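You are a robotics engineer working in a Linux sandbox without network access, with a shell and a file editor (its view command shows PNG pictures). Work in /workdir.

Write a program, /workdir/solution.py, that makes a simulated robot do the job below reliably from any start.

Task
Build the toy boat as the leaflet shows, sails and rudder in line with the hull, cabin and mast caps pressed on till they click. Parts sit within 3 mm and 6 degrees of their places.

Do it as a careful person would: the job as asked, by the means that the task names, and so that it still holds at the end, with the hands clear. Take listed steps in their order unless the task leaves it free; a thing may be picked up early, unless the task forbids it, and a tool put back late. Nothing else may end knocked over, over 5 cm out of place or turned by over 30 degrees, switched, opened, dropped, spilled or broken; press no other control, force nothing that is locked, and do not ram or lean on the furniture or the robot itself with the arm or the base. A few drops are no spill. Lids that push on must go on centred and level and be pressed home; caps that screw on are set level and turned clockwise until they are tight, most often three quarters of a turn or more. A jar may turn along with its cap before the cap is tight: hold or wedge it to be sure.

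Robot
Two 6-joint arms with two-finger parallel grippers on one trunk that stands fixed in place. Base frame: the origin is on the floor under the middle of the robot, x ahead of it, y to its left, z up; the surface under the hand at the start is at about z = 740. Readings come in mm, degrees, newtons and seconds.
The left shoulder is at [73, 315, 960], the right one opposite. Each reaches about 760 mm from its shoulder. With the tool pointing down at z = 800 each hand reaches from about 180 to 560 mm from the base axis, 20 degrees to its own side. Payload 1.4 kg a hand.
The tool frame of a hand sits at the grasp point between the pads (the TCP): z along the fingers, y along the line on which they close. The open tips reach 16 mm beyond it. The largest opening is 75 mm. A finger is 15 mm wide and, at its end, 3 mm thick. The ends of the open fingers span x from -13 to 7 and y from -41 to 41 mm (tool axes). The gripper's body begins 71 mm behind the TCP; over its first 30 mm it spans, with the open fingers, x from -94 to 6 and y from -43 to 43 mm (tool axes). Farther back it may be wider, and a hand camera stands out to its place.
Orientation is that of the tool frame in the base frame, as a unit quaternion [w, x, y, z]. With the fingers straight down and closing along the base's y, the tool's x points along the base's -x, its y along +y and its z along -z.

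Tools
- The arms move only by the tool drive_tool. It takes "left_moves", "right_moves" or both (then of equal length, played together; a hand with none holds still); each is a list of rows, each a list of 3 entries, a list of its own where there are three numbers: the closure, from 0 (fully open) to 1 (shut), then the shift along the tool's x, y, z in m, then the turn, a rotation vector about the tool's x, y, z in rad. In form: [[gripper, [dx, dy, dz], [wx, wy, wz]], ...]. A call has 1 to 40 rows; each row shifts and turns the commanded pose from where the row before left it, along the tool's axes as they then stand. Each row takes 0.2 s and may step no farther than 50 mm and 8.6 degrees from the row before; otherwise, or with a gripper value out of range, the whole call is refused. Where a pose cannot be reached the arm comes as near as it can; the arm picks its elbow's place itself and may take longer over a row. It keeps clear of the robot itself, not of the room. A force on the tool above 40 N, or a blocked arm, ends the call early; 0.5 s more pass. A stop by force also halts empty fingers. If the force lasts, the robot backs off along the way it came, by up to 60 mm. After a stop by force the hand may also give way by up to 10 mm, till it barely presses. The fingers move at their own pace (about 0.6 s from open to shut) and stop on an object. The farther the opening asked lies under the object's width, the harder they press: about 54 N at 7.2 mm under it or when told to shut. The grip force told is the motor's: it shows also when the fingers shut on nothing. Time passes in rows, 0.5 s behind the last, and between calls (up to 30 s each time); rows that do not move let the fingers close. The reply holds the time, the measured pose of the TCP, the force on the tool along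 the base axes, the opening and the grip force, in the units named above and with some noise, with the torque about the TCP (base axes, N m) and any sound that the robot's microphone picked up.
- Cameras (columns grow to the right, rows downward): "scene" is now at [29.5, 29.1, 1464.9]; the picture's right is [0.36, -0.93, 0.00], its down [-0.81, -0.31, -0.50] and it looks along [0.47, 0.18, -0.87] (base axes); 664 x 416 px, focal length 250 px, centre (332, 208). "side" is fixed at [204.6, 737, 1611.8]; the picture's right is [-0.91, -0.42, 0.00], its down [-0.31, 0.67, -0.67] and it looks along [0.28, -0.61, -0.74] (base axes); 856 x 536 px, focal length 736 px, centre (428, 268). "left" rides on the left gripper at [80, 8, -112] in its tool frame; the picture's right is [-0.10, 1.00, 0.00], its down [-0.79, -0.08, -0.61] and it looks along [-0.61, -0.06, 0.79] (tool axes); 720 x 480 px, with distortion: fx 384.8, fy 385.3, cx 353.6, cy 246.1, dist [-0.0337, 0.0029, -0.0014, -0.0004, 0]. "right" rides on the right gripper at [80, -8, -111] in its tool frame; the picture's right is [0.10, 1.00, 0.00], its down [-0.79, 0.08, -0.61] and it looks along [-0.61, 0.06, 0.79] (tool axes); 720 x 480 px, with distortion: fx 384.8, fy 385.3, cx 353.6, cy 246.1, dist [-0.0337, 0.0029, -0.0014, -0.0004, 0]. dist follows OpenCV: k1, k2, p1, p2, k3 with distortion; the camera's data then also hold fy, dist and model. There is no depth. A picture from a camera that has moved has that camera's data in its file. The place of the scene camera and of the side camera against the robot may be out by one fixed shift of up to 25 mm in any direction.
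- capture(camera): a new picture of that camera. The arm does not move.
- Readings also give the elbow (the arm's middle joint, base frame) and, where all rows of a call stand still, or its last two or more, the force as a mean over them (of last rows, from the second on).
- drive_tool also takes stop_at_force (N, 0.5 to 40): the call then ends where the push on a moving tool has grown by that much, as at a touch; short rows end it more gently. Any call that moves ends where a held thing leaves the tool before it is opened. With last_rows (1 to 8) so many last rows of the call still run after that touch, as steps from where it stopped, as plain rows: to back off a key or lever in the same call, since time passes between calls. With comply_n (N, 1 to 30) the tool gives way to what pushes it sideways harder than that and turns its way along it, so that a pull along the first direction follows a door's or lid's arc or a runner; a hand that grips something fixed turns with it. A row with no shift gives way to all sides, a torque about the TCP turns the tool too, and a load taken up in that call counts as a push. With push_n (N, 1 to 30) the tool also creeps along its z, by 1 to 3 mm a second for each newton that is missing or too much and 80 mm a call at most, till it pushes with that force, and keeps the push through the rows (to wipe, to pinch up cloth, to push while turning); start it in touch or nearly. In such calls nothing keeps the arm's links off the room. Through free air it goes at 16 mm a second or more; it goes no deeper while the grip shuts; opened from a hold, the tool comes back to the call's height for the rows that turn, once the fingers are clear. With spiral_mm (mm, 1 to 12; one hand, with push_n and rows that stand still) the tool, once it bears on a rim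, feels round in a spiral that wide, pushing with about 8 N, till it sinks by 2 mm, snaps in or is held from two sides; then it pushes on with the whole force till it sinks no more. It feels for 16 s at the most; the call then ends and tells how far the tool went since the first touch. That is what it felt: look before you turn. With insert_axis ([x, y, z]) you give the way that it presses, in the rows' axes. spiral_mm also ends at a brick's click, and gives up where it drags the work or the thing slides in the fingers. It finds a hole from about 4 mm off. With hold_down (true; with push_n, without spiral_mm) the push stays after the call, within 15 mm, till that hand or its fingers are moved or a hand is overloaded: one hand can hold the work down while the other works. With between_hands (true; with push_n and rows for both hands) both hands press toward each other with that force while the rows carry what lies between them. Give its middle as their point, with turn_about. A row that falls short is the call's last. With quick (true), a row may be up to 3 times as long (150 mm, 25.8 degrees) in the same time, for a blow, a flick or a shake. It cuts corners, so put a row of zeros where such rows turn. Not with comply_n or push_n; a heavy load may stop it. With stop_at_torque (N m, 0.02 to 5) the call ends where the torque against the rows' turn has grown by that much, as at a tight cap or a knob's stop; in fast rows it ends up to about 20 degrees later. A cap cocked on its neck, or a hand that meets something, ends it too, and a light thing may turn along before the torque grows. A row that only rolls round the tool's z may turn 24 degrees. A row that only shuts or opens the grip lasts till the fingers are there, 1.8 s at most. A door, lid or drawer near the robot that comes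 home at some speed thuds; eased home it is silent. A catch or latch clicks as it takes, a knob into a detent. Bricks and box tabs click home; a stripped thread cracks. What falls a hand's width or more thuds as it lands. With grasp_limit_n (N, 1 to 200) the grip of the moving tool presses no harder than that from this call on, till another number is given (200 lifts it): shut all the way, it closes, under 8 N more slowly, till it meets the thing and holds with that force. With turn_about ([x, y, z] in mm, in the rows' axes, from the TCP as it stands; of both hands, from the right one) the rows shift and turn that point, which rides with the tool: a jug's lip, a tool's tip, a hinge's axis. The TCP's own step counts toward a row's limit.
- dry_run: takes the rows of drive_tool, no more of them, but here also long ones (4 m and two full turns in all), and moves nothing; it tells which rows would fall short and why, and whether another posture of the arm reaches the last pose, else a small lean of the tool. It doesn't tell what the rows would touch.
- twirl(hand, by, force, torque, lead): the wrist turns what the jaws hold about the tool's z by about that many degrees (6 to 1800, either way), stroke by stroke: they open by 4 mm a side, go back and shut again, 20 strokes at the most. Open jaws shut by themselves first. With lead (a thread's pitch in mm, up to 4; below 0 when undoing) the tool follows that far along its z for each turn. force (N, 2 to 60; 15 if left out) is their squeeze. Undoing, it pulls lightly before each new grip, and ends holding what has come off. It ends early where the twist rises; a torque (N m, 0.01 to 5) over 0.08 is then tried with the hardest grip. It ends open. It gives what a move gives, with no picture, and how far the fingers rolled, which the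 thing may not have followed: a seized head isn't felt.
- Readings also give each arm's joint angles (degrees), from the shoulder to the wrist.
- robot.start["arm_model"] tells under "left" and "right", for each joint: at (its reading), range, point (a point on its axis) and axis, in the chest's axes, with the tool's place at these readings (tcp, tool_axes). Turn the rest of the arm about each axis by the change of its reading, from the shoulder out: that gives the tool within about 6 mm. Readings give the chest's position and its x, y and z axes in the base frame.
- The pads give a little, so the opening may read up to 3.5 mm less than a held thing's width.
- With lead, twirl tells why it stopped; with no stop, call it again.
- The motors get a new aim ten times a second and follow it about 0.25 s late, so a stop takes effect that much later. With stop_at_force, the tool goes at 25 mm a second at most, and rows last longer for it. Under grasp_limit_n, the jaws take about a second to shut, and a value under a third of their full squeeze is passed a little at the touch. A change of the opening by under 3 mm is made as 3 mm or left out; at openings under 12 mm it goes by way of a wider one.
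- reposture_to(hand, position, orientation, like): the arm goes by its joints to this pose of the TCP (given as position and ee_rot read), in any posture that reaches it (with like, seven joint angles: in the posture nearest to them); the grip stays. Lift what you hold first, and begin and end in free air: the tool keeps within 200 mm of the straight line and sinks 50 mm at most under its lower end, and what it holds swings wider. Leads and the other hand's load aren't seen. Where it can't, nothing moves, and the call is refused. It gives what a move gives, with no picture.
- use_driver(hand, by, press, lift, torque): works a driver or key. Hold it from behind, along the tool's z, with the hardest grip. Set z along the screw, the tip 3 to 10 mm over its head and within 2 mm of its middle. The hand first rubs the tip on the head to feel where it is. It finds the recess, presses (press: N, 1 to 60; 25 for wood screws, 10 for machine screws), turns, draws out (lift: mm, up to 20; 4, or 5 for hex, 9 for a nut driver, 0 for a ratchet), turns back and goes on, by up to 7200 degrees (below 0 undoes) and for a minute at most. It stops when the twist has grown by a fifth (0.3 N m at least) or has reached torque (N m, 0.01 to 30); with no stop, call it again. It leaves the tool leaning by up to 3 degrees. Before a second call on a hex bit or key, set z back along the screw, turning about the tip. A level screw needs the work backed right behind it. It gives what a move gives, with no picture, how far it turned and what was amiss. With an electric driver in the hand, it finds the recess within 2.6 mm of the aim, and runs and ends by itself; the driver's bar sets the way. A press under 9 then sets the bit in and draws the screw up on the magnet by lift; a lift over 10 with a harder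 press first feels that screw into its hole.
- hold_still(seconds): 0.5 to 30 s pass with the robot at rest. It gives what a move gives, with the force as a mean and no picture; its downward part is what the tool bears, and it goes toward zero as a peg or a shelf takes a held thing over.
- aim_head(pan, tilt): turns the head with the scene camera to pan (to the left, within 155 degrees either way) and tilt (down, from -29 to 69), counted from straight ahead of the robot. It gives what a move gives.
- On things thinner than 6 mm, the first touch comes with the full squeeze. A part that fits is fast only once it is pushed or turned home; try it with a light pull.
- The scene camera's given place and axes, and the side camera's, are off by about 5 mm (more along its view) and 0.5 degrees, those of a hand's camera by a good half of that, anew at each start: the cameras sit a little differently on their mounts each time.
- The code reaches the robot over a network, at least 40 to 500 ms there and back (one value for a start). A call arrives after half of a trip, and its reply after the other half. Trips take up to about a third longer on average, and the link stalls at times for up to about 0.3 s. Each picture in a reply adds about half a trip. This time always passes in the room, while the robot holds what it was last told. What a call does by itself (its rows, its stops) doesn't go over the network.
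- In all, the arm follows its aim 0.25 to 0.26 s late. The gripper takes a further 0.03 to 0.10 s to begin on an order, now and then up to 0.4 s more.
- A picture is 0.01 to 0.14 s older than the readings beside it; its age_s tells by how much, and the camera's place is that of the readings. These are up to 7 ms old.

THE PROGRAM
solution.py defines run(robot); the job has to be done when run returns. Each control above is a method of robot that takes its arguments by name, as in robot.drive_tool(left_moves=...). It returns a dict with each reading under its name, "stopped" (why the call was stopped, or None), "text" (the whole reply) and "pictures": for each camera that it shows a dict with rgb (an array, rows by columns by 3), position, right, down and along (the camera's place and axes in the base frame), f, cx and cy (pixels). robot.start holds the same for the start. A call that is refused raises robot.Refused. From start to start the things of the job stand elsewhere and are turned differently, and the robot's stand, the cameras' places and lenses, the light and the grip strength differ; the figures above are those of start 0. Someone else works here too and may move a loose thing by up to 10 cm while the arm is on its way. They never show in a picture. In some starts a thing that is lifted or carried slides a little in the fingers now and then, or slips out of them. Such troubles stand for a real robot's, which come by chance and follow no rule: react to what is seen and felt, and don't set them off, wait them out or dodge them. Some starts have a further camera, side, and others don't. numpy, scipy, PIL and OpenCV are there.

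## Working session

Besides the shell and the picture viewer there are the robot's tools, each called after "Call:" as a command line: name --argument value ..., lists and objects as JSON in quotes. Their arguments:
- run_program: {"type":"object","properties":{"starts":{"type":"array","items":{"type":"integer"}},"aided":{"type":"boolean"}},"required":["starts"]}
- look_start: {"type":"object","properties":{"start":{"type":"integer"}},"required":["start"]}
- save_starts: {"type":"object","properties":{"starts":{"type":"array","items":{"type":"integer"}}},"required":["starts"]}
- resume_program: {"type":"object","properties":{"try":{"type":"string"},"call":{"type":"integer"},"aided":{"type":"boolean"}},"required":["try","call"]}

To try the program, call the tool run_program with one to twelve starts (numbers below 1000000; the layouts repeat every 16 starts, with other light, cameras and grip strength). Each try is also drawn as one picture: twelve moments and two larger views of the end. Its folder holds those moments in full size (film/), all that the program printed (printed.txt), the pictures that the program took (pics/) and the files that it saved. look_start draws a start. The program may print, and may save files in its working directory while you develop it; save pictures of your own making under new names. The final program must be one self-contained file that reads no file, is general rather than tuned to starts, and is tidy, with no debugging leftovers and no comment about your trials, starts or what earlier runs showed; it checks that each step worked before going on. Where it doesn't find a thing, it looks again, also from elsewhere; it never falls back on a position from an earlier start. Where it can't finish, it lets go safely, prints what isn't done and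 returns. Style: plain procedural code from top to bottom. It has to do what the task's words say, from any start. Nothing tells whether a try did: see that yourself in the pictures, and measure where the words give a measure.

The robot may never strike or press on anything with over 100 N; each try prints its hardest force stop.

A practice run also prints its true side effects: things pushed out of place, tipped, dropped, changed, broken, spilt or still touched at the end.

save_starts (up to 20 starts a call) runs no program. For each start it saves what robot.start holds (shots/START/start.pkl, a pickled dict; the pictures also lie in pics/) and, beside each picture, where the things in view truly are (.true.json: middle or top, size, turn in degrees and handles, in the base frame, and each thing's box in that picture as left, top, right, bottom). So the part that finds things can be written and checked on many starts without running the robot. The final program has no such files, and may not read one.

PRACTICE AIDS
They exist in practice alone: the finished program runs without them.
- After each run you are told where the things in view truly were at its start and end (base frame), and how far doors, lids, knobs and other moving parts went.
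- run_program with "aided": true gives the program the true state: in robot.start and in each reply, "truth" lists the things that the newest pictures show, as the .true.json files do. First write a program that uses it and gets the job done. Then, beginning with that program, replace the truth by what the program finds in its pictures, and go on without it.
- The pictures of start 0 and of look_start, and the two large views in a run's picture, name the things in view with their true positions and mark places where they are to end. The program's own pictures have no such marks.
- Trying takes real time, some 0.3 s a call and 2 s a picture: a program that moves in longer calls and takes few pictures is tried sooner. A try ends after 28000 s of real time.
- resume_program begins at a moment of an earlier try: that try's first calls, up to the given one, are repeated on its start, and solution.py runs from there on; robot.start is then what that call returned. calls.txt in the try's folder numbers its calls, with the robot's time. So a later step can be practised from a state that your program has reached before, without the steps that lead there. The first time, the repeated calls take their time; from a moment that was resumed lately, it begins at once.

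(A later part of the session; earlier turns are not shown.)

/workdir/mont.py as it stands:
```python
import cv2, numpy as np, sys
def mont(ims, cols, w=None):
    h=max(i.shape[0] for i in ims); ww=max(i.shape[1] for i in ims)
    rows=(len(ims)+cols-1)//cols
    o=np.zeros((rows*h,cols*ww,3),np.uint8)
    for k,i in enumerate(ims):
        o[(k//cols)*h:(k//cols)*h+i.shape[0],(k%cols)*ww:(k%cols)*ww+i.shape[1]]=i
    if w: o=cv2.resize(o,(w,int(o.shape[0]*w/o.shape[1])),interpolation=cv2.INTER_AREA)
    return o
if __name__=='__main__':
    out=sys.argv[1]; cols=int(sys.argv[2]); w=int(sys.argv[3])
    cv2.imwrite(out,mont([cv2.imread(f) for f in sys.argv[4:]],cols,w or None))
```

```bash
cd /workdir && ls -la . src runs && cat src/a_geom.py
```

```text
.:
total 1220
drwxr-xr-x  8 agent agent    4096 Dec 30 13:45 .
drwxr-xr-x 22 root  root     4096 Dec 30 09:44 ..
-rw-r--r--  1 agent agent    3238 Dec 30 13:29 blockfit.pkl
-rw-r--r--  1 agent agent    2266 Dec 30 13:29 blockfit.py
-rw-r--r--  1 agent agent   92125 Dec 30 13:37 cal1.pkl
-rw-r--r--  1 agent agent    1437 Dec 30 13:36 cal1.py
-rw-r--r--  1 agent agent    1981 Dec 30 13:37 cal2.py
-rw-r--r--  1 agent agent    3602 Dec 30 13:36 dev.py
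-rw-r--r--  1 agent agent    2153 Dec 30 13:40 fingerfit.py
-rw-r--r--  1 agent agent    2942 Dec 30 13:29 hullfit.pkl
-rw-r--r--  1 agent agent    1721 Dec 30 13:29 hullfit.py
-rw-r--r--  1 agent agent     586 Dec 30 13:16 mont.py
-rw-r--r--  1 agent agent    1833 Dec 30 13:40 partfit.py
drwxr-xr-x  2 agent agent    4096 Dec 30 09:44 pics
drwxr-xr-x  5 agent agent    4096 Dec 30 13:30 runs
drwxr-xr-x 38 agent agent    4096 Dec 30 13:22 shots
-rw-r--r--  1 agent agent    5553 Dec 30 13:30 solution.py
drwxr-xr-x  2 agent agent    4096 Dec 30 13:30 src
drwxr-xr-x  3 agent agent    4096 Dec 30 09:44 start0
-rw-r--r--  1 agent agent     576 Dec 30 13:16 summ.py
-rw-r--r--  1 agent agent    2789 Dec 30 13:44 tonefit.py
-rw-r--r--  1 agent agent 1056769 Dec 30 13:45 tones.pkl
drwxr-xr-x  2 agent agent    4096 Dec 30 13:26 view
-rw-r--r--  1 agent agent     694 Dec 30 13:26 zoom.py

runs:
total 20
drwxr-xr-x 5 agent agent 4096 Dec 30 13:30 .
drwxr-xr-x 8 agent agent 4096 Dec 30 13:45 ..
drwxr-xr-x 4 agent agent 4096 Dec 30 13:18 002_start1
drwxr-xr-x 4 agent agent 4096 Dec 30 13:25 004_start1
drwxr-xr-x 4 agent agent 4096 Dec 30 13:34 005_start0

src:
total 48
drwxr-xr-x 2 agent agent  4096 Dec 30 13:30 .
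drwxr-xr-x 8 agent agent  4096 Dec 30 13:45 ..
-rw-r--r-- 1 agent agent  3917 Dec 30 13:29 a_geom.py
-rw-r--r-- 1 agent agent  4240 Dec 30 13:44 b_shapes.py
-rw-r--r-- 1 agent agent 12285 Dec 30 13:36 c_fit.py
-rw-r--r-- 1 agent agent   695 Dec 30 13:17 e1.py
-rw-r--r-- 1 agent agent  1810 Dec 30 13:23 e2.py
-rw-r--r-- 1 agent agent  1931 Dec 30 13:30 e3.py
-rw-r--r-- 1 agent agent  3622 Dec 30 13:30 xlib.py
import time
from types import SimpleNamespace as Bag

import cv2
import numpy as np
from scipy.spatial.transform import Rotation

# ---------------------------------------------------------------- poses (4 x 4, in mm)

UP = np.array([0.0, 0.0, 1.0])


def unit(v):
    v = np.asarray(v, float)
    return v / np.maximum(np.linalg.norm(v, axis=-1, keepdims=True), 1e-9)


def pose(p=(0, 0, 0), R=None):
    T = np.eye(4)
    T[:3, 3] = p
    if R is not None:
        T[:3, :3] = R
    return T


def rot(vector):
    """Rotation matrix of a rotation vector in degrees."""
    return Rotation.from_rotvec(np.radians(vector)).as_matrix()


def rotvec(R):
    return np.degrees(Rotation.from_matrix(R[:3, :3]).as_rotvec())


def placed(x, y, z, yaw=0.0):
    return pose((x, y, z), rot((0, 0, yaw)))


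def inv(T):
    return pose(-T[:3, :3].T @ T[:3, 3], T[:3, :3].T)


def apply(T, points):
    return np.asarray(points, float) @ T[:3, :3].T + T[:3, 3]


def twist(d):
    return pose(d[:3], rot(d[3:]))


def untwist(T):
    return np.r_[T[:3, 3], rotvec(T)]


def yaw_of(T):
    return np.degrees(np.arctan2(T[1, 0] - T[0, 1], T[0, 0] + T[1, 1]))


def tilt_of(T):
    return np.degrees(np.arccos(np.clip(T[2, 2], -1, 1)))


def wrap(angle, period=360.0):
    return (angle + period / 2) % period - period / 2


# ---------------------------------------------------------------- shapes, made of convex solids


def loft(paint, rings, weight=1.0):
    """A convex solid through rings of corners. weight tells how far its outline is trusted."""
    rings = np.asarray(rings, float)
    m, k = rings.shape[:2]
    index = np.arange(m * k).reshape(m, k)
    after = np.roll(index, -1, 1)
    v = rings.reshape(-1, 3)
    quads = np.stack([index[:-1], after[:-1], after[1:], index[1:]], -1).reshape(-1, 4)
    ends = [np.cross(r - r.mean(0), np.roll(r, -1, 0) - r.mean(0)).sum(0) for r in rings[[0, -1]]]
    normal = unit(np.vstack([np.cross(v[quads[:, 2]] - v[quads[:, 0]], v[quads[:, 3]] - v[quads[:, 1]])] + ends))
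    centre = np.vstack([v[quads].mean(1), rings[0].mean(0), rings[-1].mean(0)])
    normal *= np.sign(((centre - v.mean(0)) * normal).sum(1))[:, None]
    n = len(quads)
    side = np.arange(n).reshape(m - 1, k)
    around = np.stack([index, after, np.vstack([np.full(k, n), side]), np.vstack([side, np.full(k, n + 1)])], -1)
    along = np.stack([index[:-1], index[1:], side, np.roll(side, 1, 1)], -1)
    return Bag(paint=paint, weight=weight, v=v, normal=normal, offset=(normal * centre).sum(1),
               reach=(v @ normal.T).max(0), edges=np.vstack([around.reshape(-1, 4), along.reshape(-1, 4)]),
               centre=v.mean(0), radius=np.linalg.norm(v - v.mean(0), axis=1).max())


def turned(paint, profile, x=0.0, y=0.0, weight=1.0, sides=24):
    """An upright round solid; profile lists (radius, height)."""
    a = np.arange(sides) * 2 * np.pi / sides
    grow = 2 / (1 + np.cos(np.pi / sides))
    return loft(paint, [np.c_[x + grow * r * np.cos(a), y + grow * r * np.sin(a), np.full(sides, z)]
                        for r, z in profile], weight)


def hole(radius, z, x=0.0, y=0.0, paint="dark", weight=1.0):
    return turned(paint, [(radius, z - 0.01), (radius, z + 0.02)], x, y, weight)


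def plate(paint, outline, half, weight=1.0):
    """A solid with this (x, z) outline that spans y from -half to half."""
    return loft(paint, [[(x, y, z) for x, z in outline] for y in (-half, half)], weight)


def box(paint, x0, x1, half, z0, z1, weight=1.0):
    return plate(paint, [(x0, z0), (x1, z0), (x1, z1), (x0, z1)], half, weight)


def rod(paint, a, b, radius, weight=1.0):
    """A round bar between two (x, z) points."""
    a, b = np.array([a[0], 0.0, a[1]]), np.array([b[0], 0.0, b[1]])
    t = np.arange(12)[:, None] * np.pi / 6
    ring = radius * (np.cos(t) * [0, 1, 0] + np.sin(t) * np.cross(unit(b - a), [0, 1, 0]))
    return loft(paint, [a + ring, b + ring], weight)
```

```bash
cd /workdir && cat src/b_shapes.py && cat src/c_fit.py
```

```text
TONES = {  # mean brightness, red-green, green-blue; spread of brightness, of saturation, of hue
    "table": (0.0, 0.01, 0.01, 0.5, 0.035, 0.02),
    "dark": (-1.3, 0.02, 0.01, 0.55, 0.08, 0.04),
    "finger": (-1.1, 0.0, 0.0, 0.5, 0.03, 0.02),
    "wood": (0.0, 0.08, 0.14, 0.4, 0.05, 0.02),
    "brass": (-0.3, 0.14, 0.23, 0.5, 0.08, 0.04),
    "blue": (-0.8, -0.08, -0.2, 0.5, 0.08, 0.04),
    "keel": (-1.0, 0.2, 0.0, 0.5, 0.1, 0.04),
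    "mast": (-0.4, 0.17, 0.12, 0.4, 0.05, 0.03),
    "rudder": (-0.6, 0.2, 0.08, 0.45, 0.06, 0.03),
    "white": (0.3, 0.035, 0.045, 0.3, 0.03, 0.02),
    "red": (-0.7, 0.45, 0.0, 0.35, 0.12, 0.04),
    "green": (-0.5, -0.14, 0.11, 0.4, 0.06, 0.035),
    "orange": (-0.2, 0.3, 0.13, 0.4, 0.08, 0.04),
    "yellow": (-0.1, 0.09, 0.32, 0.4, 0.08, 0.04),
}
PAINT = {name: i for i, name in enumerate(TONES)}
TONE_MEAN = np.array([t[:3] for t in TONES.values()])
TONE_WHITEN = np.array([rot((np.degrees(np.arctan2(t[2], t[1])), 0, 0)) / t[3:] for t in TONES.values()])

DECK, SOCKET_TOP = 40.0, 66.0
RUDDER_X, BOLLARD_X, AFT_X, WELL_X, FORE_X = -137.0, -82.0, -35.0, 20.0, 75.0


def hull_shape():
    half = np.array([(-150, 32), (-120, 39), (-70, 44.5), (-10, 46), (40, 43.5), (80, 36), (115, 23), (150, 2.2)])
    xy = np.vstack([half, half[::-1] * [1, -1]])

    def ring(z, stern=-150, bow=150, beam=1.0):
        return np.c_[stern + (xy[:, 0] + 150) / 300 * (bow - stern), xy[:, 1] * beam, np.full(len(xy), z)]

    waterline = ring(12, -147, 134, 0.88)
    shape = [loft("wood", [ring(DECK - 4), ring(DECK)]), loft("blue", [waterline, ring(DECK - 4)], 0.2),
             loft("keel", [ring(0, -146, 124, 0.74), waterline], 0.2), hole(3.3, DECK, RUDDER_X),
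             turned("brass", [(4.95, DECK), (4.95, 57.5), (4.1, 58.3)], BOLLARD_X)]
    for x in (AFT_X, FORE_X):
        shape += [turned("brass", [(9.95, DECK), (9.95, SOCKET_TOP - 0.8), (9.1, SOCKET_TOP)], x),
                  hole(5.25, SOCKET_TOP, x)]
    return shape + [hole(12.5, DECK, WELL_X, paint="blue", weight=0.3)]


HULL = hull_shape()
BLOCK_TOP = 38.0
BLOCK = [box("wood", -78.2, 78.2, 72.6, 0, BLOCK_TOP)]
BALLAST = [turned("brass", [(11, 0), (11.8, 0.8), (11.8, 32), (11, 32.8)])]
CAP = [turned("yellow", [(9, 0), (9, 14.9), (6.6, 18.7), (4, 20)])]
RING = [turned("orange", [(13.4 + 7.4 * np.cos(a), 7.4 + 7.4 * np.sin(a)) for a in np.radians(range(-90, 91, 30))])]
MAST = [turned("mast", [(4.85, 0), (4.85, 139.2)]), turned("brass", [(2.9, 139.2), (2.9, 149), (2, 150)])]
RUDDER = [box("rudder", -35, 15, 5.6, 0, 15.4), rod("rudder", (15, 10.3), (33, 10.3), 3.1),
          plate("rudder", [(-16, 0), (-34, 0), (-42, -34), (-18, -34)], 2.2), turned("brass", [(2.9, -18), (2.9, 0)])]
CABIN = [box("white", -25, 25, 20.7, 0, 17.3),
         loft("green", [[(x * (25.7 - e), y * (21.5 - e), z) for x, y in ((-1, -1), (1, -1), (1, 1), (-1, 1))]
                        for e, z in ((0, 17.3), (0, 20.6), (1.2, 21.8))])]
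CABIN += [plate("dark", [(x + 3.7 * np.cos(a), 9.2 + 3.7 * np.sin(a)) for a in np.radians(range(0, 360, 30))], 21.1, 0.5)
          for x in (-13, 0, 13)]


def sail_shape(paint):
    return [turned("wood", [(8.1, 0), (8.1, 107.2), (7.3, 108)]), hole(5.2, 108), rod("wood", (-7, 4), (-90, 4), 2.3),
            rod("wood", (-7, 89.7), (-53, 106.9), 2.1), plate(paint, [(-7, 4), (-89, 4), (-51.4, 106.3), (-7, 89.7)], 0.5)]


def finger_shape(sign, carries_bar):
    """One finger in the tool's axes, with its pad in the plane y = 0."""
    cuts = [(16.5, 5.7, -4.8, 0.1, 2.8), (3.9, 5.8, -16.9, 0.1, 5.1), (-8, 5.9, -27, 0.7, 7.2), (-45.7, 6.2, -61.4, 3.1, 21.9),
            (-66, 6.2, -80, 3.1, 21.9)]
    rings = [[(near, sign * inner, z), (near, sign * outer, z), (far, sign * max(inner + 1, 1.4 + 0.3 * outer), z),
              (far, sign * inner, z)] for z, near, far, inner, outer in cuts]
    shape = [loft("finger", rings[i:i + 2], float(i < 3)) for i in range(4)]
    if carries_bar:
        shape.append(loft("finger", [[(7, -sign * 36, z), (7, sign * 22, z), (-20, sign * 22, z), (-20, -sign * 36, z)]
                                     for z in (-58, -72)], 0))
    return shape


PALM = [box("finger", -94, 7, 43, -101, -69, 0), turned("finger", [(33, -200), (33, -101)], -44, weight=0)]
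# ---------------------------------------------------------------- fitting shapes to pictures


def frame(T, parent=None, shape=None, name=""):
    """A pose relative to a parent, which may carry a shape. The fit moves it once it is loosened."""
    return Bag(T=T.copy(), parent=parent, shape=shape, name=name, guess=None, stiffness=None)


def loosen(f, mm, degrees, pivot=(0, 0, 0)):
    """Let the fit move a frame from where it is by about so much, along and about its own axes."""
    f.guess, f.pivot = f.T.copy(), pose(pivot)
    f.stiffness = np.diag(1 / np.r_[np.broadcast_to(mm, 3), np.broadcast_to(degrees, 3)] ** 2.0)
    return f


def world(f):
    return f.T if f.parent is None else world(f.parent) @ f.T


def lineage(f):
    return [] if f is None else [f] + lineage(f.parent)


def to_pixels(view, xy):
    """From points on the camera's plane z = 1 to pixels, with the lens's distortion."""
    k1, k2, p1, p2, k3 = view.dist
    x, y = xy[..., 0], xy[..., 1]
    r2 = np.minimum(x * x + y * y, 2.5)
    k = 1 + r2 * (k1 + r2 * (k2 + r2 * k3))
    return np.stack([view.cx + view.fx * (x * k + 2 * p1 * x * y + p2 * (r2 + 2 * x * x)),
                     view.cy + view.fy * (y * k + p1 * (r2 + 2 * y * y) + 2 * p2 * x * y)], -1)


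def to_plane(view, pixels):
    K = np.array([[view.fx, 0, view.cx], [0, view.fy, view.cy], [0, 0, 1]])
    return cv2.undistortPoints(np.asarray(pixels, float).reshape(-1, 1, 2), K, view.dist).reshape(-1, 2)


def project(view, points):
    p = apply(inv(world(view.eye)), points)
    return to_pixels(view, p[..., :2] / np.maximum(p[..., 2:], 1.0))


def inside(view, pixels, margin=2):
    h, w = view.rgb.shape[:2]
    return ((pixels >= margin) & (pixels <= np.array([w, h]) - 1 - margin)).all(-1)


def sample(image, pixels):
    flat = pixels.reshape(-1, 2).astype(np.float32)
    flat = np.vstack([flat, np.zeros((-len(flat) % 1000, 2), np.float32)]).reshape(-1, 1000, 2)
    out = cv2.remap(image, flat, None, cv2.INTER_LINEAR, borderMode=cv2.BORDER_REPLICATE)
    return out.reshape(-1, *image.shape[2:])[:pixels.size // 2].reshape(pixels.shape[:-1] + image.shape[2:])


def cast(view, bodies, xy):
    """For each ray of the camera, the depth, paint and owner (index in bodies) of the first solid hit."""
    rays = np.c_[xy, np.ones(len(xy))]
    depth, paint, owner = np.full(len(xy), np.inf), np.zeros(len(xy), int), np.full(len(xy), -1)
    eye = world(view.eye)
    for i, body in enumerate(bodies):
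        T = inv(world(body)) @ eye
        origin, d = T[:3, 3], rays @ T[:3, :3].T
        ways = unit(d)
        for s in body.shape:
            c = s.centre - origin
            near = np.flatnonzero(ways @ c > np.sqrt(c @ c - s.radius ** 2) if c @ c > s.radius ** 2 else depth)
            if len(near) == 0:
                continue
            slope = d[near] @ s.normal.T
            t = (s.reach - s.normal @ origin) / np.where(np.abs(slope) < 1e-9, 1e-9, slope)
            enter = np.where(slope < 0, t, -np.inf).max(1)
            hit = (enter < np.where(slope >= 0, t, np.inf).min(1)) & (enter > 0) & (enter < depth[near])
            depth[near[hit]], paint[near[hit]], owner[near[hit]] = enter[hit], PAINT[s.paint], i
    return depth, paint, owner


def outline(view, body, bodies, spacing=4.0):
    """Points on the visible outline of a body's solids, with the paints expected on either side."""
    T = inv(world(view.eye)) @ world(body)
    origin = inv(T)[:3, 3]
    found = []
    for number, s in enumerate(body.shape):
        if not s.weight:
            continue
        front = s.normal @ origin > s.offset
        e = s.edges[front[s.edges[:, 2]] != front[s.edges[:, 3]]]
        v = apply(T, s.v)
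        e = e[(v[e[:, 0], 2] > 15) & (v[e[:, 1], 2] > 15)]
        if len(e) == 0:
            continue
        xy = v[:, :2] / np.maximum(v[:, 2:], 15)
        way = xy[e[:, 1]] - xy[e[:, 0]]
        length = np.minimum(np.linalg.norm(way, axis=1) * view.fx, 1500)
        total = np.cumsum(length)
        at = np.arange(spacing / 2, total[-1], spacing)
        k = np.searchsorted(total, at)
        t = 1 - (total[k] - at) / length[k]
        normal = unit(way[k] @ [[0, 1], [-1, 0]])
        normal *= np.sign(((xy[e[k, 0]] - xy.mean(0)) * normal).sum(1))[:, None]
        found.append(np.c_[s.v[e[k, 0]] * (1 - t[:, None]) + s.v[e[k, 1]] * t[:, None], normal,
                           np.tile([PAINT[s.paint], s.weight, number], (len(k), 1)), e[k, :2], t])
    rows = np.vstack(found) if found else np.zeros((0, 11))
    p = apply(T, rows[:, :3])
    xy = p[:, :2] / p[:, 2:]
    keep = inside(view, to_pixels(view, xy), 4)
    rows, p, xy = rows[keep], p[keep], xy[keep]
    step = rows[:, 3:5] / view.fx
    depth, paint, owner = (a.reshape(4, -1) for a in
                           cast(view, bodies, np.vstack([xy + k * step for k in (-0.15, 0.7, -2.0, 2.5)])))
    me = [b is body for b in bodies].index(True)
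    keep = ((paint[0] == rows[:, 5]) & (owner[0] == me) & (depth[0] > p[:, 2] - 6) & (depth[1] > p[:, 2] - 3)
            & (paint[2] == paint[0]) & (paint[3] == paint[1]) & (paint[0] != paint[1]))
    rows = rows[keep]
    return Bag(view=view, body=body, point=rows[:, :3], normal=rows[:, 3:5], xy=xy[keep], weight=rows[:, 6],
               inner=paint[0, keep], outer=paint[1, keep], source=rows[:, 7:])


def tones(rgb):
    """Brightness (log) and two hue coordinates of colours that are scaled so that the table is 1."""
    total = rgb.sum(-1) + 0.24
    return np.stack([np.log(total / 3), (rgb[..., 0] - rgb[..., 1]) / total, (rgb[..., 1] - rgb[..., 2]) / total], -1)


def unlike(tone, paint):
    """Squared distance of tones from those of a paint, in its own spreads."""
    return ((((tone - TONE_MEAN[paint])[..., None, :] @ TONE_WHITEN[paint])[..., 0, :]) ** 2).sum(-1)


def edge_scores(o, reach):
    """How well each place along the normals of an outline looks like the edge that is expected."""
    s = np.arange(-reach - 4, reach + 4.01, 0.5)
    line = o.xy[:, None] + s[:, None] * o.normal[:, None] / o.view.fx
    across = (o.normal @ [[0, 1], [-1, 0]])[:, None] / o.view.fx
    rgb = sum(sample(o.view.rgb, to_pixels(o.view, line + k * across)) for k in (-1, 0, 1)) / 3
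    inner, outer = (rgb[:, :-16:1] * 0 + rgb[:, 3:-13] + rgb[:, 4:-12]) / 2, (rgb[:, 12:-4] + rgb[:, 13:-3]) / 2
    slope = np.linalg.norm(rgb[:, 9:-7] + rgb[:, 10:-6] - rgb[:, 7:-9] - rgb[:, 6:-10], axis=-1) / 2
    a, b = tones(inner), tones(outer)
    A, B = o.inner[:, None], o.outer[:, None]
    aa, bb = unlike(a, A), unlike(b, B)
    order = unlike(b, A) - aa + unlike(a, B) - bb
    fits = 1 / (1 + (aa / 10) ** 2) / np.where(B == 0, 1 + np.minimum(bb / 20, 1.5), 1 + (bb / 10) ** 2)
    level = (inner + outer).mean(-1) / 2 + 0.3
    return s[8:-8], slope, fits * np.clip(0.4 + order / 10, 0, 1) * np.tanh(slope / level / 0.15)


def find_edges(o, reach):
    """Pick the edge for each point of an outline: its offset in pixels and how sure it is."""
    s, slope, score = edge_scores(o, reach)
    peak = (slope[:, 1:-1] >= slope[:, :-2]) & (slope[:, 1:-1] > slope[:, 2:])
    rank = peak * score[:, 1:-1] * np.sqrt(slope[:, 1:-1]) * np.exp(-0.7 * (s[1:-1] / reach) ** 2)
    k, i = rank.argmax(1) + 1, np.arange(len(rank))
    a, b, c = slope[i, k - 1], slope[i, k], slope[i, k + 1]
    o.shift = s[k] + 0.25 * np.clip((c - a) / np.maximum(2 * b - a - c, 1e-6), -1, 1)
    o.sure = score[i, k] * (rank.max(1) > 0)
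    o.goal = (o.xy * o.normal).sum(1) + o.shift / o.view.fx


def residuals(o, free):
    """Pixel distances of an outline's points from their edges, and how the free frames change them."""
    eye = world(o.view.eye)
    X = apply(world(o.body), o.point)
    p = apply(inv(eye), X)
    along = (p[:, :2] * o.normal).sum(1) / p[:, 2]
    g = (np.c_[o.normal, -along] * o.view.fx / p[:, 2:]) @ eye[:3, :3].T
    J = np.zeros((len(X), 6 * len(free)))
    for i, f in enumerate(free):
        sign = any(f is a for a in lineage(o.body)) - any(f is a for a in lineage(o.view.eye))
        if sign:
            T = world(f) @ f.pivot
            J[:, 6 * i:6 * i + 3] = sign * g @ T[:3, :3]
            J[:, 6 * i + 3:6 * i + 6] = sign * np.radians(np.cross(X - T[:3, 3], g)) @ T[:3, :3]
    return (along - o.goal) * o.view.fx, J


def fit(jobs, free, reaches=(10, 6, 3, 2)):
    """Move the free frames till the outlines of the bodies lie on the edges in the pictures.

    Each job is (view, bodies to fit, all bodies that may show). Returns the outlines; each free
    frame gets the covariance of its pose.
    """
    for reach in reaches:
        lines = [outline(view, body, shown, 3.0 if reach < 5 else 5.0) for view, fitted, shown in jobs for body in fitted]
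        seen = [o for o in lines if len(o.point)]
        for o in seen:
            find_edges(o, reach)
        for scale in np.array([0.6, 0.35, 0.2, 0.15]) * reach + 0.3:
            H, b = np.zeros((6 * len(free), 6 * len(free))), np.zeros(6 * len(free))
            for i, f in enumerate(free):
                H[6 * i:6 * i + 6, 6 * i:6 * i + 6] = f.stiffness
                b[6 * i:6 * i + 6] = f.stiffness @ untwist(inv(f.guess @ f.pivot) @ f.T @ f.pivot)
            for o in seen:
                o.miss, J = residuals(o, free)
                w = o.weight * o.sure / (1 + (o.miss / scale) ** 2) ** 2 / (scale + 0.4) ** 2
                H += J.T @ (J * w[:, None])
                b += J.T @ (o.miss * w)
            cover = np.linalg.inv(H)
            for i, f in enumerate(free):
                f.T = f.T @ f.pivot @ twist(-cover[6 * i:6 * i + 6] @ b) @ inv(f.pivot)
                f.cover = cover[6 * i:6 * i + 6, 6 * i:6 * i + 6]
    return seen


def support(lines, body, view=None):
    """How many of a body's outline points lie on an edge, and their share of those in view."""
    mine = [o for o in lines if o.body is body and (view is None or o.view is view)]
    good = sum(((np.abs(o.miss) < 1.2) & (o.sure > 0.12)).sum() for o in mine)
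    return int(good), good / max(sum(len(o.point) for o in mine), 1)


def likeness(view, paint):
    """A picture of how much each pixel looks like a paint rather than like the table or the fingers."""
    if paint not in view.maps:
        if "tone" not in view.maps:
            view.maps["tone"] = tones(cv2.GaussianBlur(view.rgb, (0, 0), 0.8))
            view.maps["plain"] = np.minimum(*(unlike(view.maps["tone"], PAINT[p]) for p in ("table", "finger")))
        d = unlike(view.maps["tone"], paint)
        view.maps[paint] = (np.clip(0.5 + (view.maps["plain"] - d) / 8, 0, 1) / (1 + (d / 14) ** 2)).astype(np.float32)
    return view.maps[paint]


def rate(view, bodies, shown, moves, gap=3.0):
    """How well the bodies' colours match the picture after each of these moves (in the camera's frame)."""
    score, count = np.zeros(len(moves)), 0
    for body in bodies:
        o = outline(view, body, shown, 4.0)
        p = apply(inv(world(view.eye)) @ world(body), o.point)
        step = np.c_[o.normal, np.zeros(len(p))] * p[:, 2:] * gap / view.fx
        thin = np.arange(len(p)) % (1 + len(p) // 150) == 0
        for paint in set(o.inner) - {PAINT["dark"]}:
            k = thin & (o.inner == paint)
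            if not k.any():
                continue
            for sign in (-1, 1):
                q = (p[k] + sign * step[k]) @ moves[:, :3, :3].transpose(0, 2, 1) + moves[:, None, :3, 3]
                pixels = to_pixels(view, q[..., :2] / np.maximum(q[..., 2:], 1))
                score -= sign * (sample(likeness(view, paint), pixels) * inside(view, pixels)).sum(1)
            count += k.sum()
    return score / max(count, 1)


def grid(*axes):
    return np.stack(np.meshgrid(*axes, indexing="ij"), -1).reshape(-1, len(axes))


def span(limit, step):
    return np.arange(-int(limit / step), int(limit / step) + 1) * step


def twists(d):
    moves = np.tile(np.eye(4), (len(d), 1, 1))
    moves[:, :3, :3], moves[:, :3, 3] = rot(d[:, 3:]), d[:, :3]
    return moves


def best_turn(view, bodies, shown, degrees):
    """The turn of the camera, of up to so many degrees, that brings the bodies onto their colours."""
    moves = twists(grid([0], [0], [0], span(degrees, 0.8), span(degrees, 0.8), span(degrees, 3.0)))
    return inv(moves[rate(view, bodies, shown, moves, 4.0).argmax()])
```

```bash
cd /workdir && cat dev.py && cat src/xlib.py && cat tonefit.py && cat summ.py && cat fingerfit.py
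```

```text
import sys,pickle,glob
for f in sorted(glob.glob('/workdir/src/[a-c]_*.py')): exec(compile(open(f).read(),f,'exec'))
from mont import mont
np.set_printoptions(precision=2,suppress=True,linewidth=170)
def mkview(p):
    T=pose(p['position'],Rotation.from_matrix(np.stack([p['right'],p['down'],p['along']],1)).as_matrix())
    v=Bag(raw=p['rgb'],rgb=p['rgb'].astype(np.float32),fx=p['f'],fy=p.get('fy',p['f']),cx=p['cx'],cy=p['cy'],dist=np.array(p.get('dist',[0.]*5),float),eye=frame(T),T0=T,maps={})
    g=np.mgrid[300:700:20,-500:500:20].reshape(2,-1).T; px=project(v,np.c_[g,np.full(len(g),740)]); px=px[inside(v,px)]
    c=sample(v.rgb,px) if len(px)>10 else v.rgb.reshape(-1,3); ok=(c.min(1)>0.75*c.max(1))&(c.min(1)>65)
    v.rgb/=np.median(c[ok],0) if ok.sum()>5 else 130
    return v
def draw(v,lines,s=2,box=None,flip=True):
    im=cv2.resize(v.raw[:,:,::-1],None,fx=s,fy=s,interpolation=cv2.INTER_CUBIC); allp=[]
    for o in lines:
        if o.view is not v: continue
        px=project(v,apply(world(o.body),o.point)); allp.append(px)
        for k,q in enumerate(px):
            good=hasattr(o,'miss') and abs(o.miss[k])<1.2 and o.sure[k]>.12
            cv2.circle(im,tuple(np.round(((q+.5)*s-.5)*16).astype(int)),16,(0,255,0) if good else (255,0,255),-1,cv2.LINE_AA,4)
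    if box is None and allp:
        a=np.vstack(allp); box=np.r_[np.maximum(a.min(0)-15,0),a.max(0)+15].astype(int)
    if box is not None: im=im[int(box[1]*s):int(box[3]*s),int(box[0]*s):int(box[2]*s)]
    return im[::-1,::-1].copy() if flip else im
def tile(ims,cols,w,h):
    o=[]
    for i in ims:
        k=min(w/i.shape[1],h/i.shape[0]); o.append(cv2.resize(i,None,fx=k,fy=k,interpolation=cv2.INTER_AREA if k<1 else cv2.INTER_LINEAR))
    return mont(o,cols)
def pic(L,i): return list(L[i]['pictures'].values())[0]
def shape_fit(make,P,keys,jobs_of,free,rounds=4,prior=2.0,reach=(4,3,2,2,2,2,2,2)):
    """refine shape parameters P (dict) together with the free frames. make(P) -> {name: shape}"""
    P0=dict(P)
    for it in range(rounds):
        S=make(P); jobs=jobs_of(S)
        lines=fit(jobs,free,(reach[it],))
        pert=[]
        for k in keys:
            Q=dict(P);Q[k]+=.05; pert.append(make(Q))
        rs=[];Js=[];ws=[]
        for o in lines:
            r,J=residuals(o,free); Jp=np.zeros((len(r),len(keys))); keep=o.point
            for j,Sq in enumerate(pert):
                sh=Sq.get(o.body.name)
                if sh is None: continue
                V=np.vstack([s.v for s in sh]); off=np.cumsum([0]+[len(s.v) for s in sh])[o.source[:,0].astype(int)]
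                t=o.source[:,3:]; pt=V[off+o.source[:,1].astype(int)]*(1-t)+V[off+o.source[:,2].astype(int)]*t
                if np.abs(pt-keep).max()>1e-9:
                    o.point=pt; Jp[:,j]=(residuals(o,[])[0]-r)/.05
            o.point=keep
            rs.append(r);Js.append(np.c_[J,Jp]);ws.append(o.sure/(1+(r/.8)**2)**2)
        r=np.concatenate(rs);J=np.vstack(Js);w=np.concatenate(ws)
        H=J.T@(J*w[:,None]);b=J.T@(r*w); n=6*len(free)
        for i,f in enumerate(free):
            H[6*i:6*i+6,6*i:6*i+6]+=f.stiffness; b[6*i:6*i+6]+=f.stiffness@untwist(inv(f.guess@f.pivot)@f.T@f.pivot)
        H[n:,n:]+=np.eye(len(keys))/prior**2; b[n:]+=np.array([P[k]-P0[k] for k in keys])/prior**2
        C=np.linalg.inv(H); d=-C@b
        for i,f in enumerate(free): f.T=f.T@f.pivot@twist(d[6*i:6*i+6])@inv(f.pivot)
        for j,k in enumerate(keys): P[k]+=d[n+j]
    print('rms',np.sqrt((w*r*r).sum()/w.sum()).round(3),' '.join(f'{k}={P[k]:.2f}({np.sqrt(C[n+j,n+j]):.2f})' for j,k in enumerate(keys)))
    return lines
import numpy as np, pickle, time, os, sys, cv2
VERB=False
from scipy.spatial.transform import Rotation as Rot
def pose_of(r,h):
    w,x,y,z=r[h+'_ee_rot']
    return np.array(r[h+'_position'],float), Rot.from_quat([x,y,z,w]).as_matrix()
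def down(yaw,pitch=0,roll=0):
    # yaw: heading of tool -x ; pitch>0 tilts the fingers forward
    return Rot.from_euler('ZYX',[yaw,-pitch,roll],degrees=True).as_matrix()@np.diag([-1.,1,-1])
def quat(R):
    x,y,z,w=Rot.from_matrix(R).as_quat(); return [w,x,y,z]
class X:
    def __init__(s,robot):
        s.r=robot; s.last=robot.start; s.log=[]; s.cmd={h:pose_of(robot.start,h) for h in('left','right')}; s.g={'left':0.,'right':0.}
        s.keep('start',robot.start)
    def keep(s,tag,r):
        s.last=r
        d={k:v for k,v in r.items()}
        d['tag']=tag; d['cmd']=dict(s.cmd); s.log.append(d); return r
    def save(s): pickle.dump(s.log,open('log.pkl','wb'))
    def rows(s,h,p,R,step=40,turn=7.5,g=None):
        p0,R0=s.cmd[h]; p=np.array(p,float)
        rv=Rot.from_matrix(R0.T@R).as_rotvec()
        n=int(max(1,np.ceil(np.linalg.norm(p-p0)/step),np.ceil(np.degrees(np.linalg.norm(rv))/turn)))
        if g is not None: s.g[h]=g
        out=[]
        for i in range(n):
            Ri=R0@Rot.from_rotvec(rv*i/n).as_matrix()
            out.append([s.g[h],list(Ri.T@(p-p0)/n/1000),list(rv/n)])
        return out
    def go(s,h,p,R=None,still=2,step=40,g=None,tag='go',**kw):
        if R is None: R=s.cmd[h][1]
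        rows=s.rows(h,p,R,step,g=g)+[[s.g[h],[0,0,0],[0,0,0]]]*still
        s.cmd[h]=(np.array(p,float),R)
        while rows:
            r=s.r.drive_tool(**{h+'_moves':rows[:40]},**kw); rows=rows[40:]
        s.keep(tag,r)
        pm,Rm=pose_of(r,h)
        if VERB: print(tag,h,'t',r['time_s'],'cmd',np.round(p,1),'err',np.round(pm-p,1),'rot',np.round(np.degrees(Rot.from_matrix(Rm@R.T).as_rotvec()),1),'F',r[h+'_contact_force'],'open',r[h+'_opening'],'q',r[h+'_joint angles'],r['stopped'],list(r.get('pictures',{})))
        return r
    def cap(s,c,tag='cap'):
        return s.keep(tag,s.r.capture(camera=c))
def truth(r,name):
    return [t for t in r['truth'] if t['name']==name]
SIDE={'left':1,'right':-1}
LO=np.array([-148,-88,2,-88,2,-118.]);HI=np.array([173,118,175,88,178,118.])
M=np.diag([1.,-1,1])
def fk(h,q):
    q=np.radians(q)
    Rz=Rot.from_rotvec([0,0,q[0]]).as_matrix(); Ry=lambda a:Rot.from_rotvec([0,a,0]).as_matrix()
    p=np.array([20.,0,0])+Ry(q[1])@[0,0,264]+Ry(q[1]+q[2]-np.pi/2)@[245,0,60]
    R=Ry(q[1]+q[2]+q[3]-np.pi); p=p+R@[0,0,-74]
    R=R@Rot.from_rotvec([-(q[4]-np.pi/2),0,0]).as_matrix()@Rot.from_rotvec([0,0,-q[5]]).as_matrix()@np.diag([-1.,1,-1])
    p=Rz@(p+R@[44,0,166.3])+[60,-300,960]; R=Rz@R
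    return (p,R) if h=='right' else (M@p,M@R@M)
def ik(h,p,R):
    if h=='left': p,R=M@p,M@R@M
    W=p-R@[44,0,166.3]-[60,-300,960]
    q1=np.arctan2(W[1],W[0]); Rz=Rot.from_rotvec([0,0,-q1]).as_matrix(); W=Rz@W; R=Rz@R@np.diag([-1.,1,-1])
    a=np.arctan2(R[0,2],R[2,2]); b=np.arcsin(np.clip(R[1,2],-1,1)); c=-np.arctan2(R[1,0],R[1,1])
    x,z=W[0]+74*np.sin(a)-20,W[2]+74*np.cos(a); L=np.hypot(245,60); d=np.hypot(x,z)
    if d>264+L: return None
    e=np.arccos((d*d-264**2-L*L)/(2*264*L)); q2=np.arctan2(x,z)-np.arctan2(L*np.sin(e),264+L*np.cos(e)); q3=e+np.arctan2(60,245)
    q=np.degrees([q1,q2,q3,a+np.pi-q2-q3,b+np.pi/2,c])
    return q if (q>LO+1).all() and (q<HI-1).all() else None
def view(h,target,dist,yaw,pitch,off=20,roll=0):
    R=down(yaw,pitch,roll); d=np.array([-np.sin(np.radians(off)),0,np.cos(np.radians(off))])
    return np.array(target,float)-R@(np.array([80,8*SIDE[h],-110])+dist*d),R
from dev import *
import json
sys.path.insert(0,'src'); import xlib
def things(s):
    seen={}
    for f in glob.glob(f'shots/{s}/pics/*.true.json'):
        for t in json.load(open(f))['things']: seen[(t['name'],tuple(t['centre']))]=t
    return list(seen.values())
def bodies(th):
    B=[]
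    for t in th:
        sh={'boat hull':HULL,'rigging block':BLOCK,'ballast weight':BALLAST,'life ring':RING,'boat cabin':CABIN,'mast cap':CAP}.get(t['name'])
        if sh is None: continue
        f=frame(placed(*t['centre'][:2],740,t['yaw']),shape=sh,name=t['name']); B.append(f)
        if sh is BLOCK:
            B+=[frame(placed(x,-47.5,12),f,MAST,'mast') for x in(-45,15)]+[frame(placed(19.7,y,38)@twist([0,0,0,0,-1.3,0]),f,sail_shape(c),c) for y,c in((2.7,'white'),(52.6,'red'))]+[frame(placed(68.3,52.6,38,180),f,RUDDER,'rudder')]
    return B
if __name__=='__main__':
    D={k:[] for k in range(len(TONES))}; views=[]
    def collect(v,B,F,kind):
        g=np.mgrid[4:v.rgb.shape[1]-4:2,4:v.rgb.shape[0]-4:2].reshape(2,-1).T.astype(float); sh=(len(range(4,v.rgb.shape[1]-4,2)),-1)
        d,p,o=cast(v,B+F,to_plane(v,g)); E=world(v.eye); r=np.c_[to_plane(v,g),np.ones(len(g))]@E[:3,:3].T; X=E[:3,3]+r*((740-E[2,3])/r[:,2:])
        ok=(o>=0)|((X[:,0]>260)&(X[:,0]<680)&(np.abs(X[:,1])<500)&(r[:,2]<0))
        P=p.reshape(sh).astype(np.uint8); k=np.ones((3,3),np.uint8); ok&=(cv2.erode(P,k)==cv2.dilate(P,k)).ravel()
        t=tones(sample(v.rgb,g))
        for k in D:
            m=np.flatnonzero(ok&(p==k))
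            if len(m)>3: D[k].append(t[np.random.choice(m,min(150,4*len(m)))])
    for s in list(range(32))+[33,49,65,81]:
        d=pickle.load(open(f'shots/{s}/start.pkl','rb')); B=bodies(things(s))
        for c in ('left','right'):
            v=mkview(d['pictures'][c]); tool=frame(pose(*xlib.pose_of(d,c))); v.eye=loosen(frame(inv(tool.T)@v.T0,tool),2.5,.15)
            F=[frame(placed(0,k*37.45,0),tool,finger_shape(k,k==xlib.SIDE[c])) for k in(1,-1)]+[frame(np.eye(4),tool,PALM)]
            fit([(v,F[:2],F)],[v.eye],(20,14,10,6,4,2))
            tool.T=world(v.eye)@best_turn(v,B,B+F,10)@inv(v.eye.T); loosen(tool,12,3)
            l=fit([(v,B,B+F)],[tool],(20,14,10,6,4,2)); n=sum(support(l,b)[0] for b in B); N=sum(len(o.point) for o in l)
            if n>150 and n>.65*N: collect(v,B,F,c); views.append((s,c))
            else: print('skip',s,c,n,N,end='; ')
    print(len(views))
    for name,k in PAINT.items():
        if not D[k]: continue
        a=np.vstack(D[k]); m=np.median(a,0); R=rot((np.degrees(np.arctan2(m[2],m[1])),0,0)); r=(a-m)@R
        print(name,len(D[k]),np.round(m,3).tolist(),'q68',np.round(np.percentile(np.abs(r),68,0),3).tolist(),'q95/2',np.round(np.percentile(np.abs(r),95,0)/2,3).tolist())
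    pickle.dump(D,open('tones.pkl','wb'))
import pickle, json, sys, numpy as np
for s in map(int, sys.argv[1:]):
    d = pickle.load(open(f'shots/{s}/start.pkl','rb'))
    print('---', s, list(d['pictures']), 'L', d['left_position'], 'R', d['right_position'], d['head pan, tilt'] if 'head pan, tilt' in d else '')
    seen={}
    for c in d['pictures']:
        for t in json.load(open(f'shots/{s}/pics/000_{c}.true.json'))['things']:
            seen[(t['name'],tuple(t['centre']))]=t
    for t in seen.values():
        print('   ', t['name'].ljust(16), t['centre'], t['size'], t['yaw'], t['tilt'], t['foot_top_z'])
from dev import *
sys.path.insert(0,'src'); import xlib
P=dict(z0=17,n0=5,f0=-6,t0=3,z1=12.5,n1=6,f1=-11,t1=3.2,z2=-10,n2=6.5,f2=-28,t2=6.8,z3=-48,n3=8,f3=-57,t3=20,zm=2,fm=-20,gap=0,u=2,g2=.3,g3=1.5,gm=0,g1=0)
def finger(g,s):
    def ring(z,n,f,t,p=0): return [(n,s*p,z),(n,s*t,z),(f,s*max(p+1,min(t,g.u+(t-g.u)*.3)),z),(f,s*p,z)]
    k=(g.zm-g.z1)/(g.z2-g.z1)
    R=[ring(g.z0,g.n0,g.f0,g.t0,g.gap),ring(g.z1,g.n1,g.f1,g.t1,g.g1),ring(g.zm,g.n1+k*(g.n2-g.n1),g.fm,g.t1+k*(g.t2-g.t1),g.gm),ring(g.z2,g.n2,g.f2,g.t2,g.g2),ring(g.z3,g.n3,g.f3,g.t3,g.g3),ring(-60,7,-70,21,2)]
    return [loft('finger',R[i:i+2],float(i<4)) for i in range(5)]
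def make(P):
    g=Bag(**P); return {'p':finger(g,1),'m':finger(g,-1)+[loft('finger',[[(7,y,z),(7,-21,z),(-20,-21,z),(-20,y,z)] for z,y in((-59,35),(-70,35))],0)]}
S=make(P); items=[]; eyes=[]
def add(p,tool,op,eye=None):
    v=mkview(p)
    if eye is None: eye=loosen(frame(inv(tool)@v.T0),2,.2); eyes.append(eye)
    v.eye=eye; b=[frame(placed(0,op/2,0),shape=S['p'],name='p'),frame(placed(0,-op/2,0),shape=S['m'],name='m')]
    items.append((v,b)); return eye
for s in range(0,32):
    d=pickle.load(open(f'shots/{s}/start.pkl','rb'))
    for h in('left','right'): add(d['pictures'][h],pose(*xlib.pose_of(d,h)),d[h+'_opening'])
L=pickle.load(open('runs/005_start0/log.pkl','rb')); E={}
for i,r in enumerate(L):
    if r['tag']=='finger':
        h=list(r['pictures'])[0]; E[h]=add(pic(L,i),pose(*xlib.pose_of(L[i-1],h)),L[i-1][h+'_opening'],E.get(h))
for e in eyes: fit([(v,b,b) for v,b in items if v.eye is e],[e],(20,14,10,6,4))
def jobs(S):
    for v,b in items:
        for f in b: f.shape=S[f.name]
    return [(v,b,b) for v,b in items]
lines=shape_fit(make,P,[k for k in P if k!='u'],jobs,eyes,8,3,(8,6,5,4,3,3,2,2))
D=np.array([np.r_[e.T[:3,3]-e.guess[:3,3],rotvec(e.T@inv(e.guess))] for e in eyes]); print(D.mean(0),D.std(0)); print(D[[0,-2,1,-1]]); print(np.array([np.sqrt(np.diag(e.cover)) for e in eyes]).mean(0))
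print([round(support(lines,b[0])[1]+support(lines,b[1])[1],1).item() for v,b in items])
cv2.imwrite('view/a.png',tile([draw(items[k][0],lines,2) for k in (0,3,5,8,34,41)],2,900,380))
```

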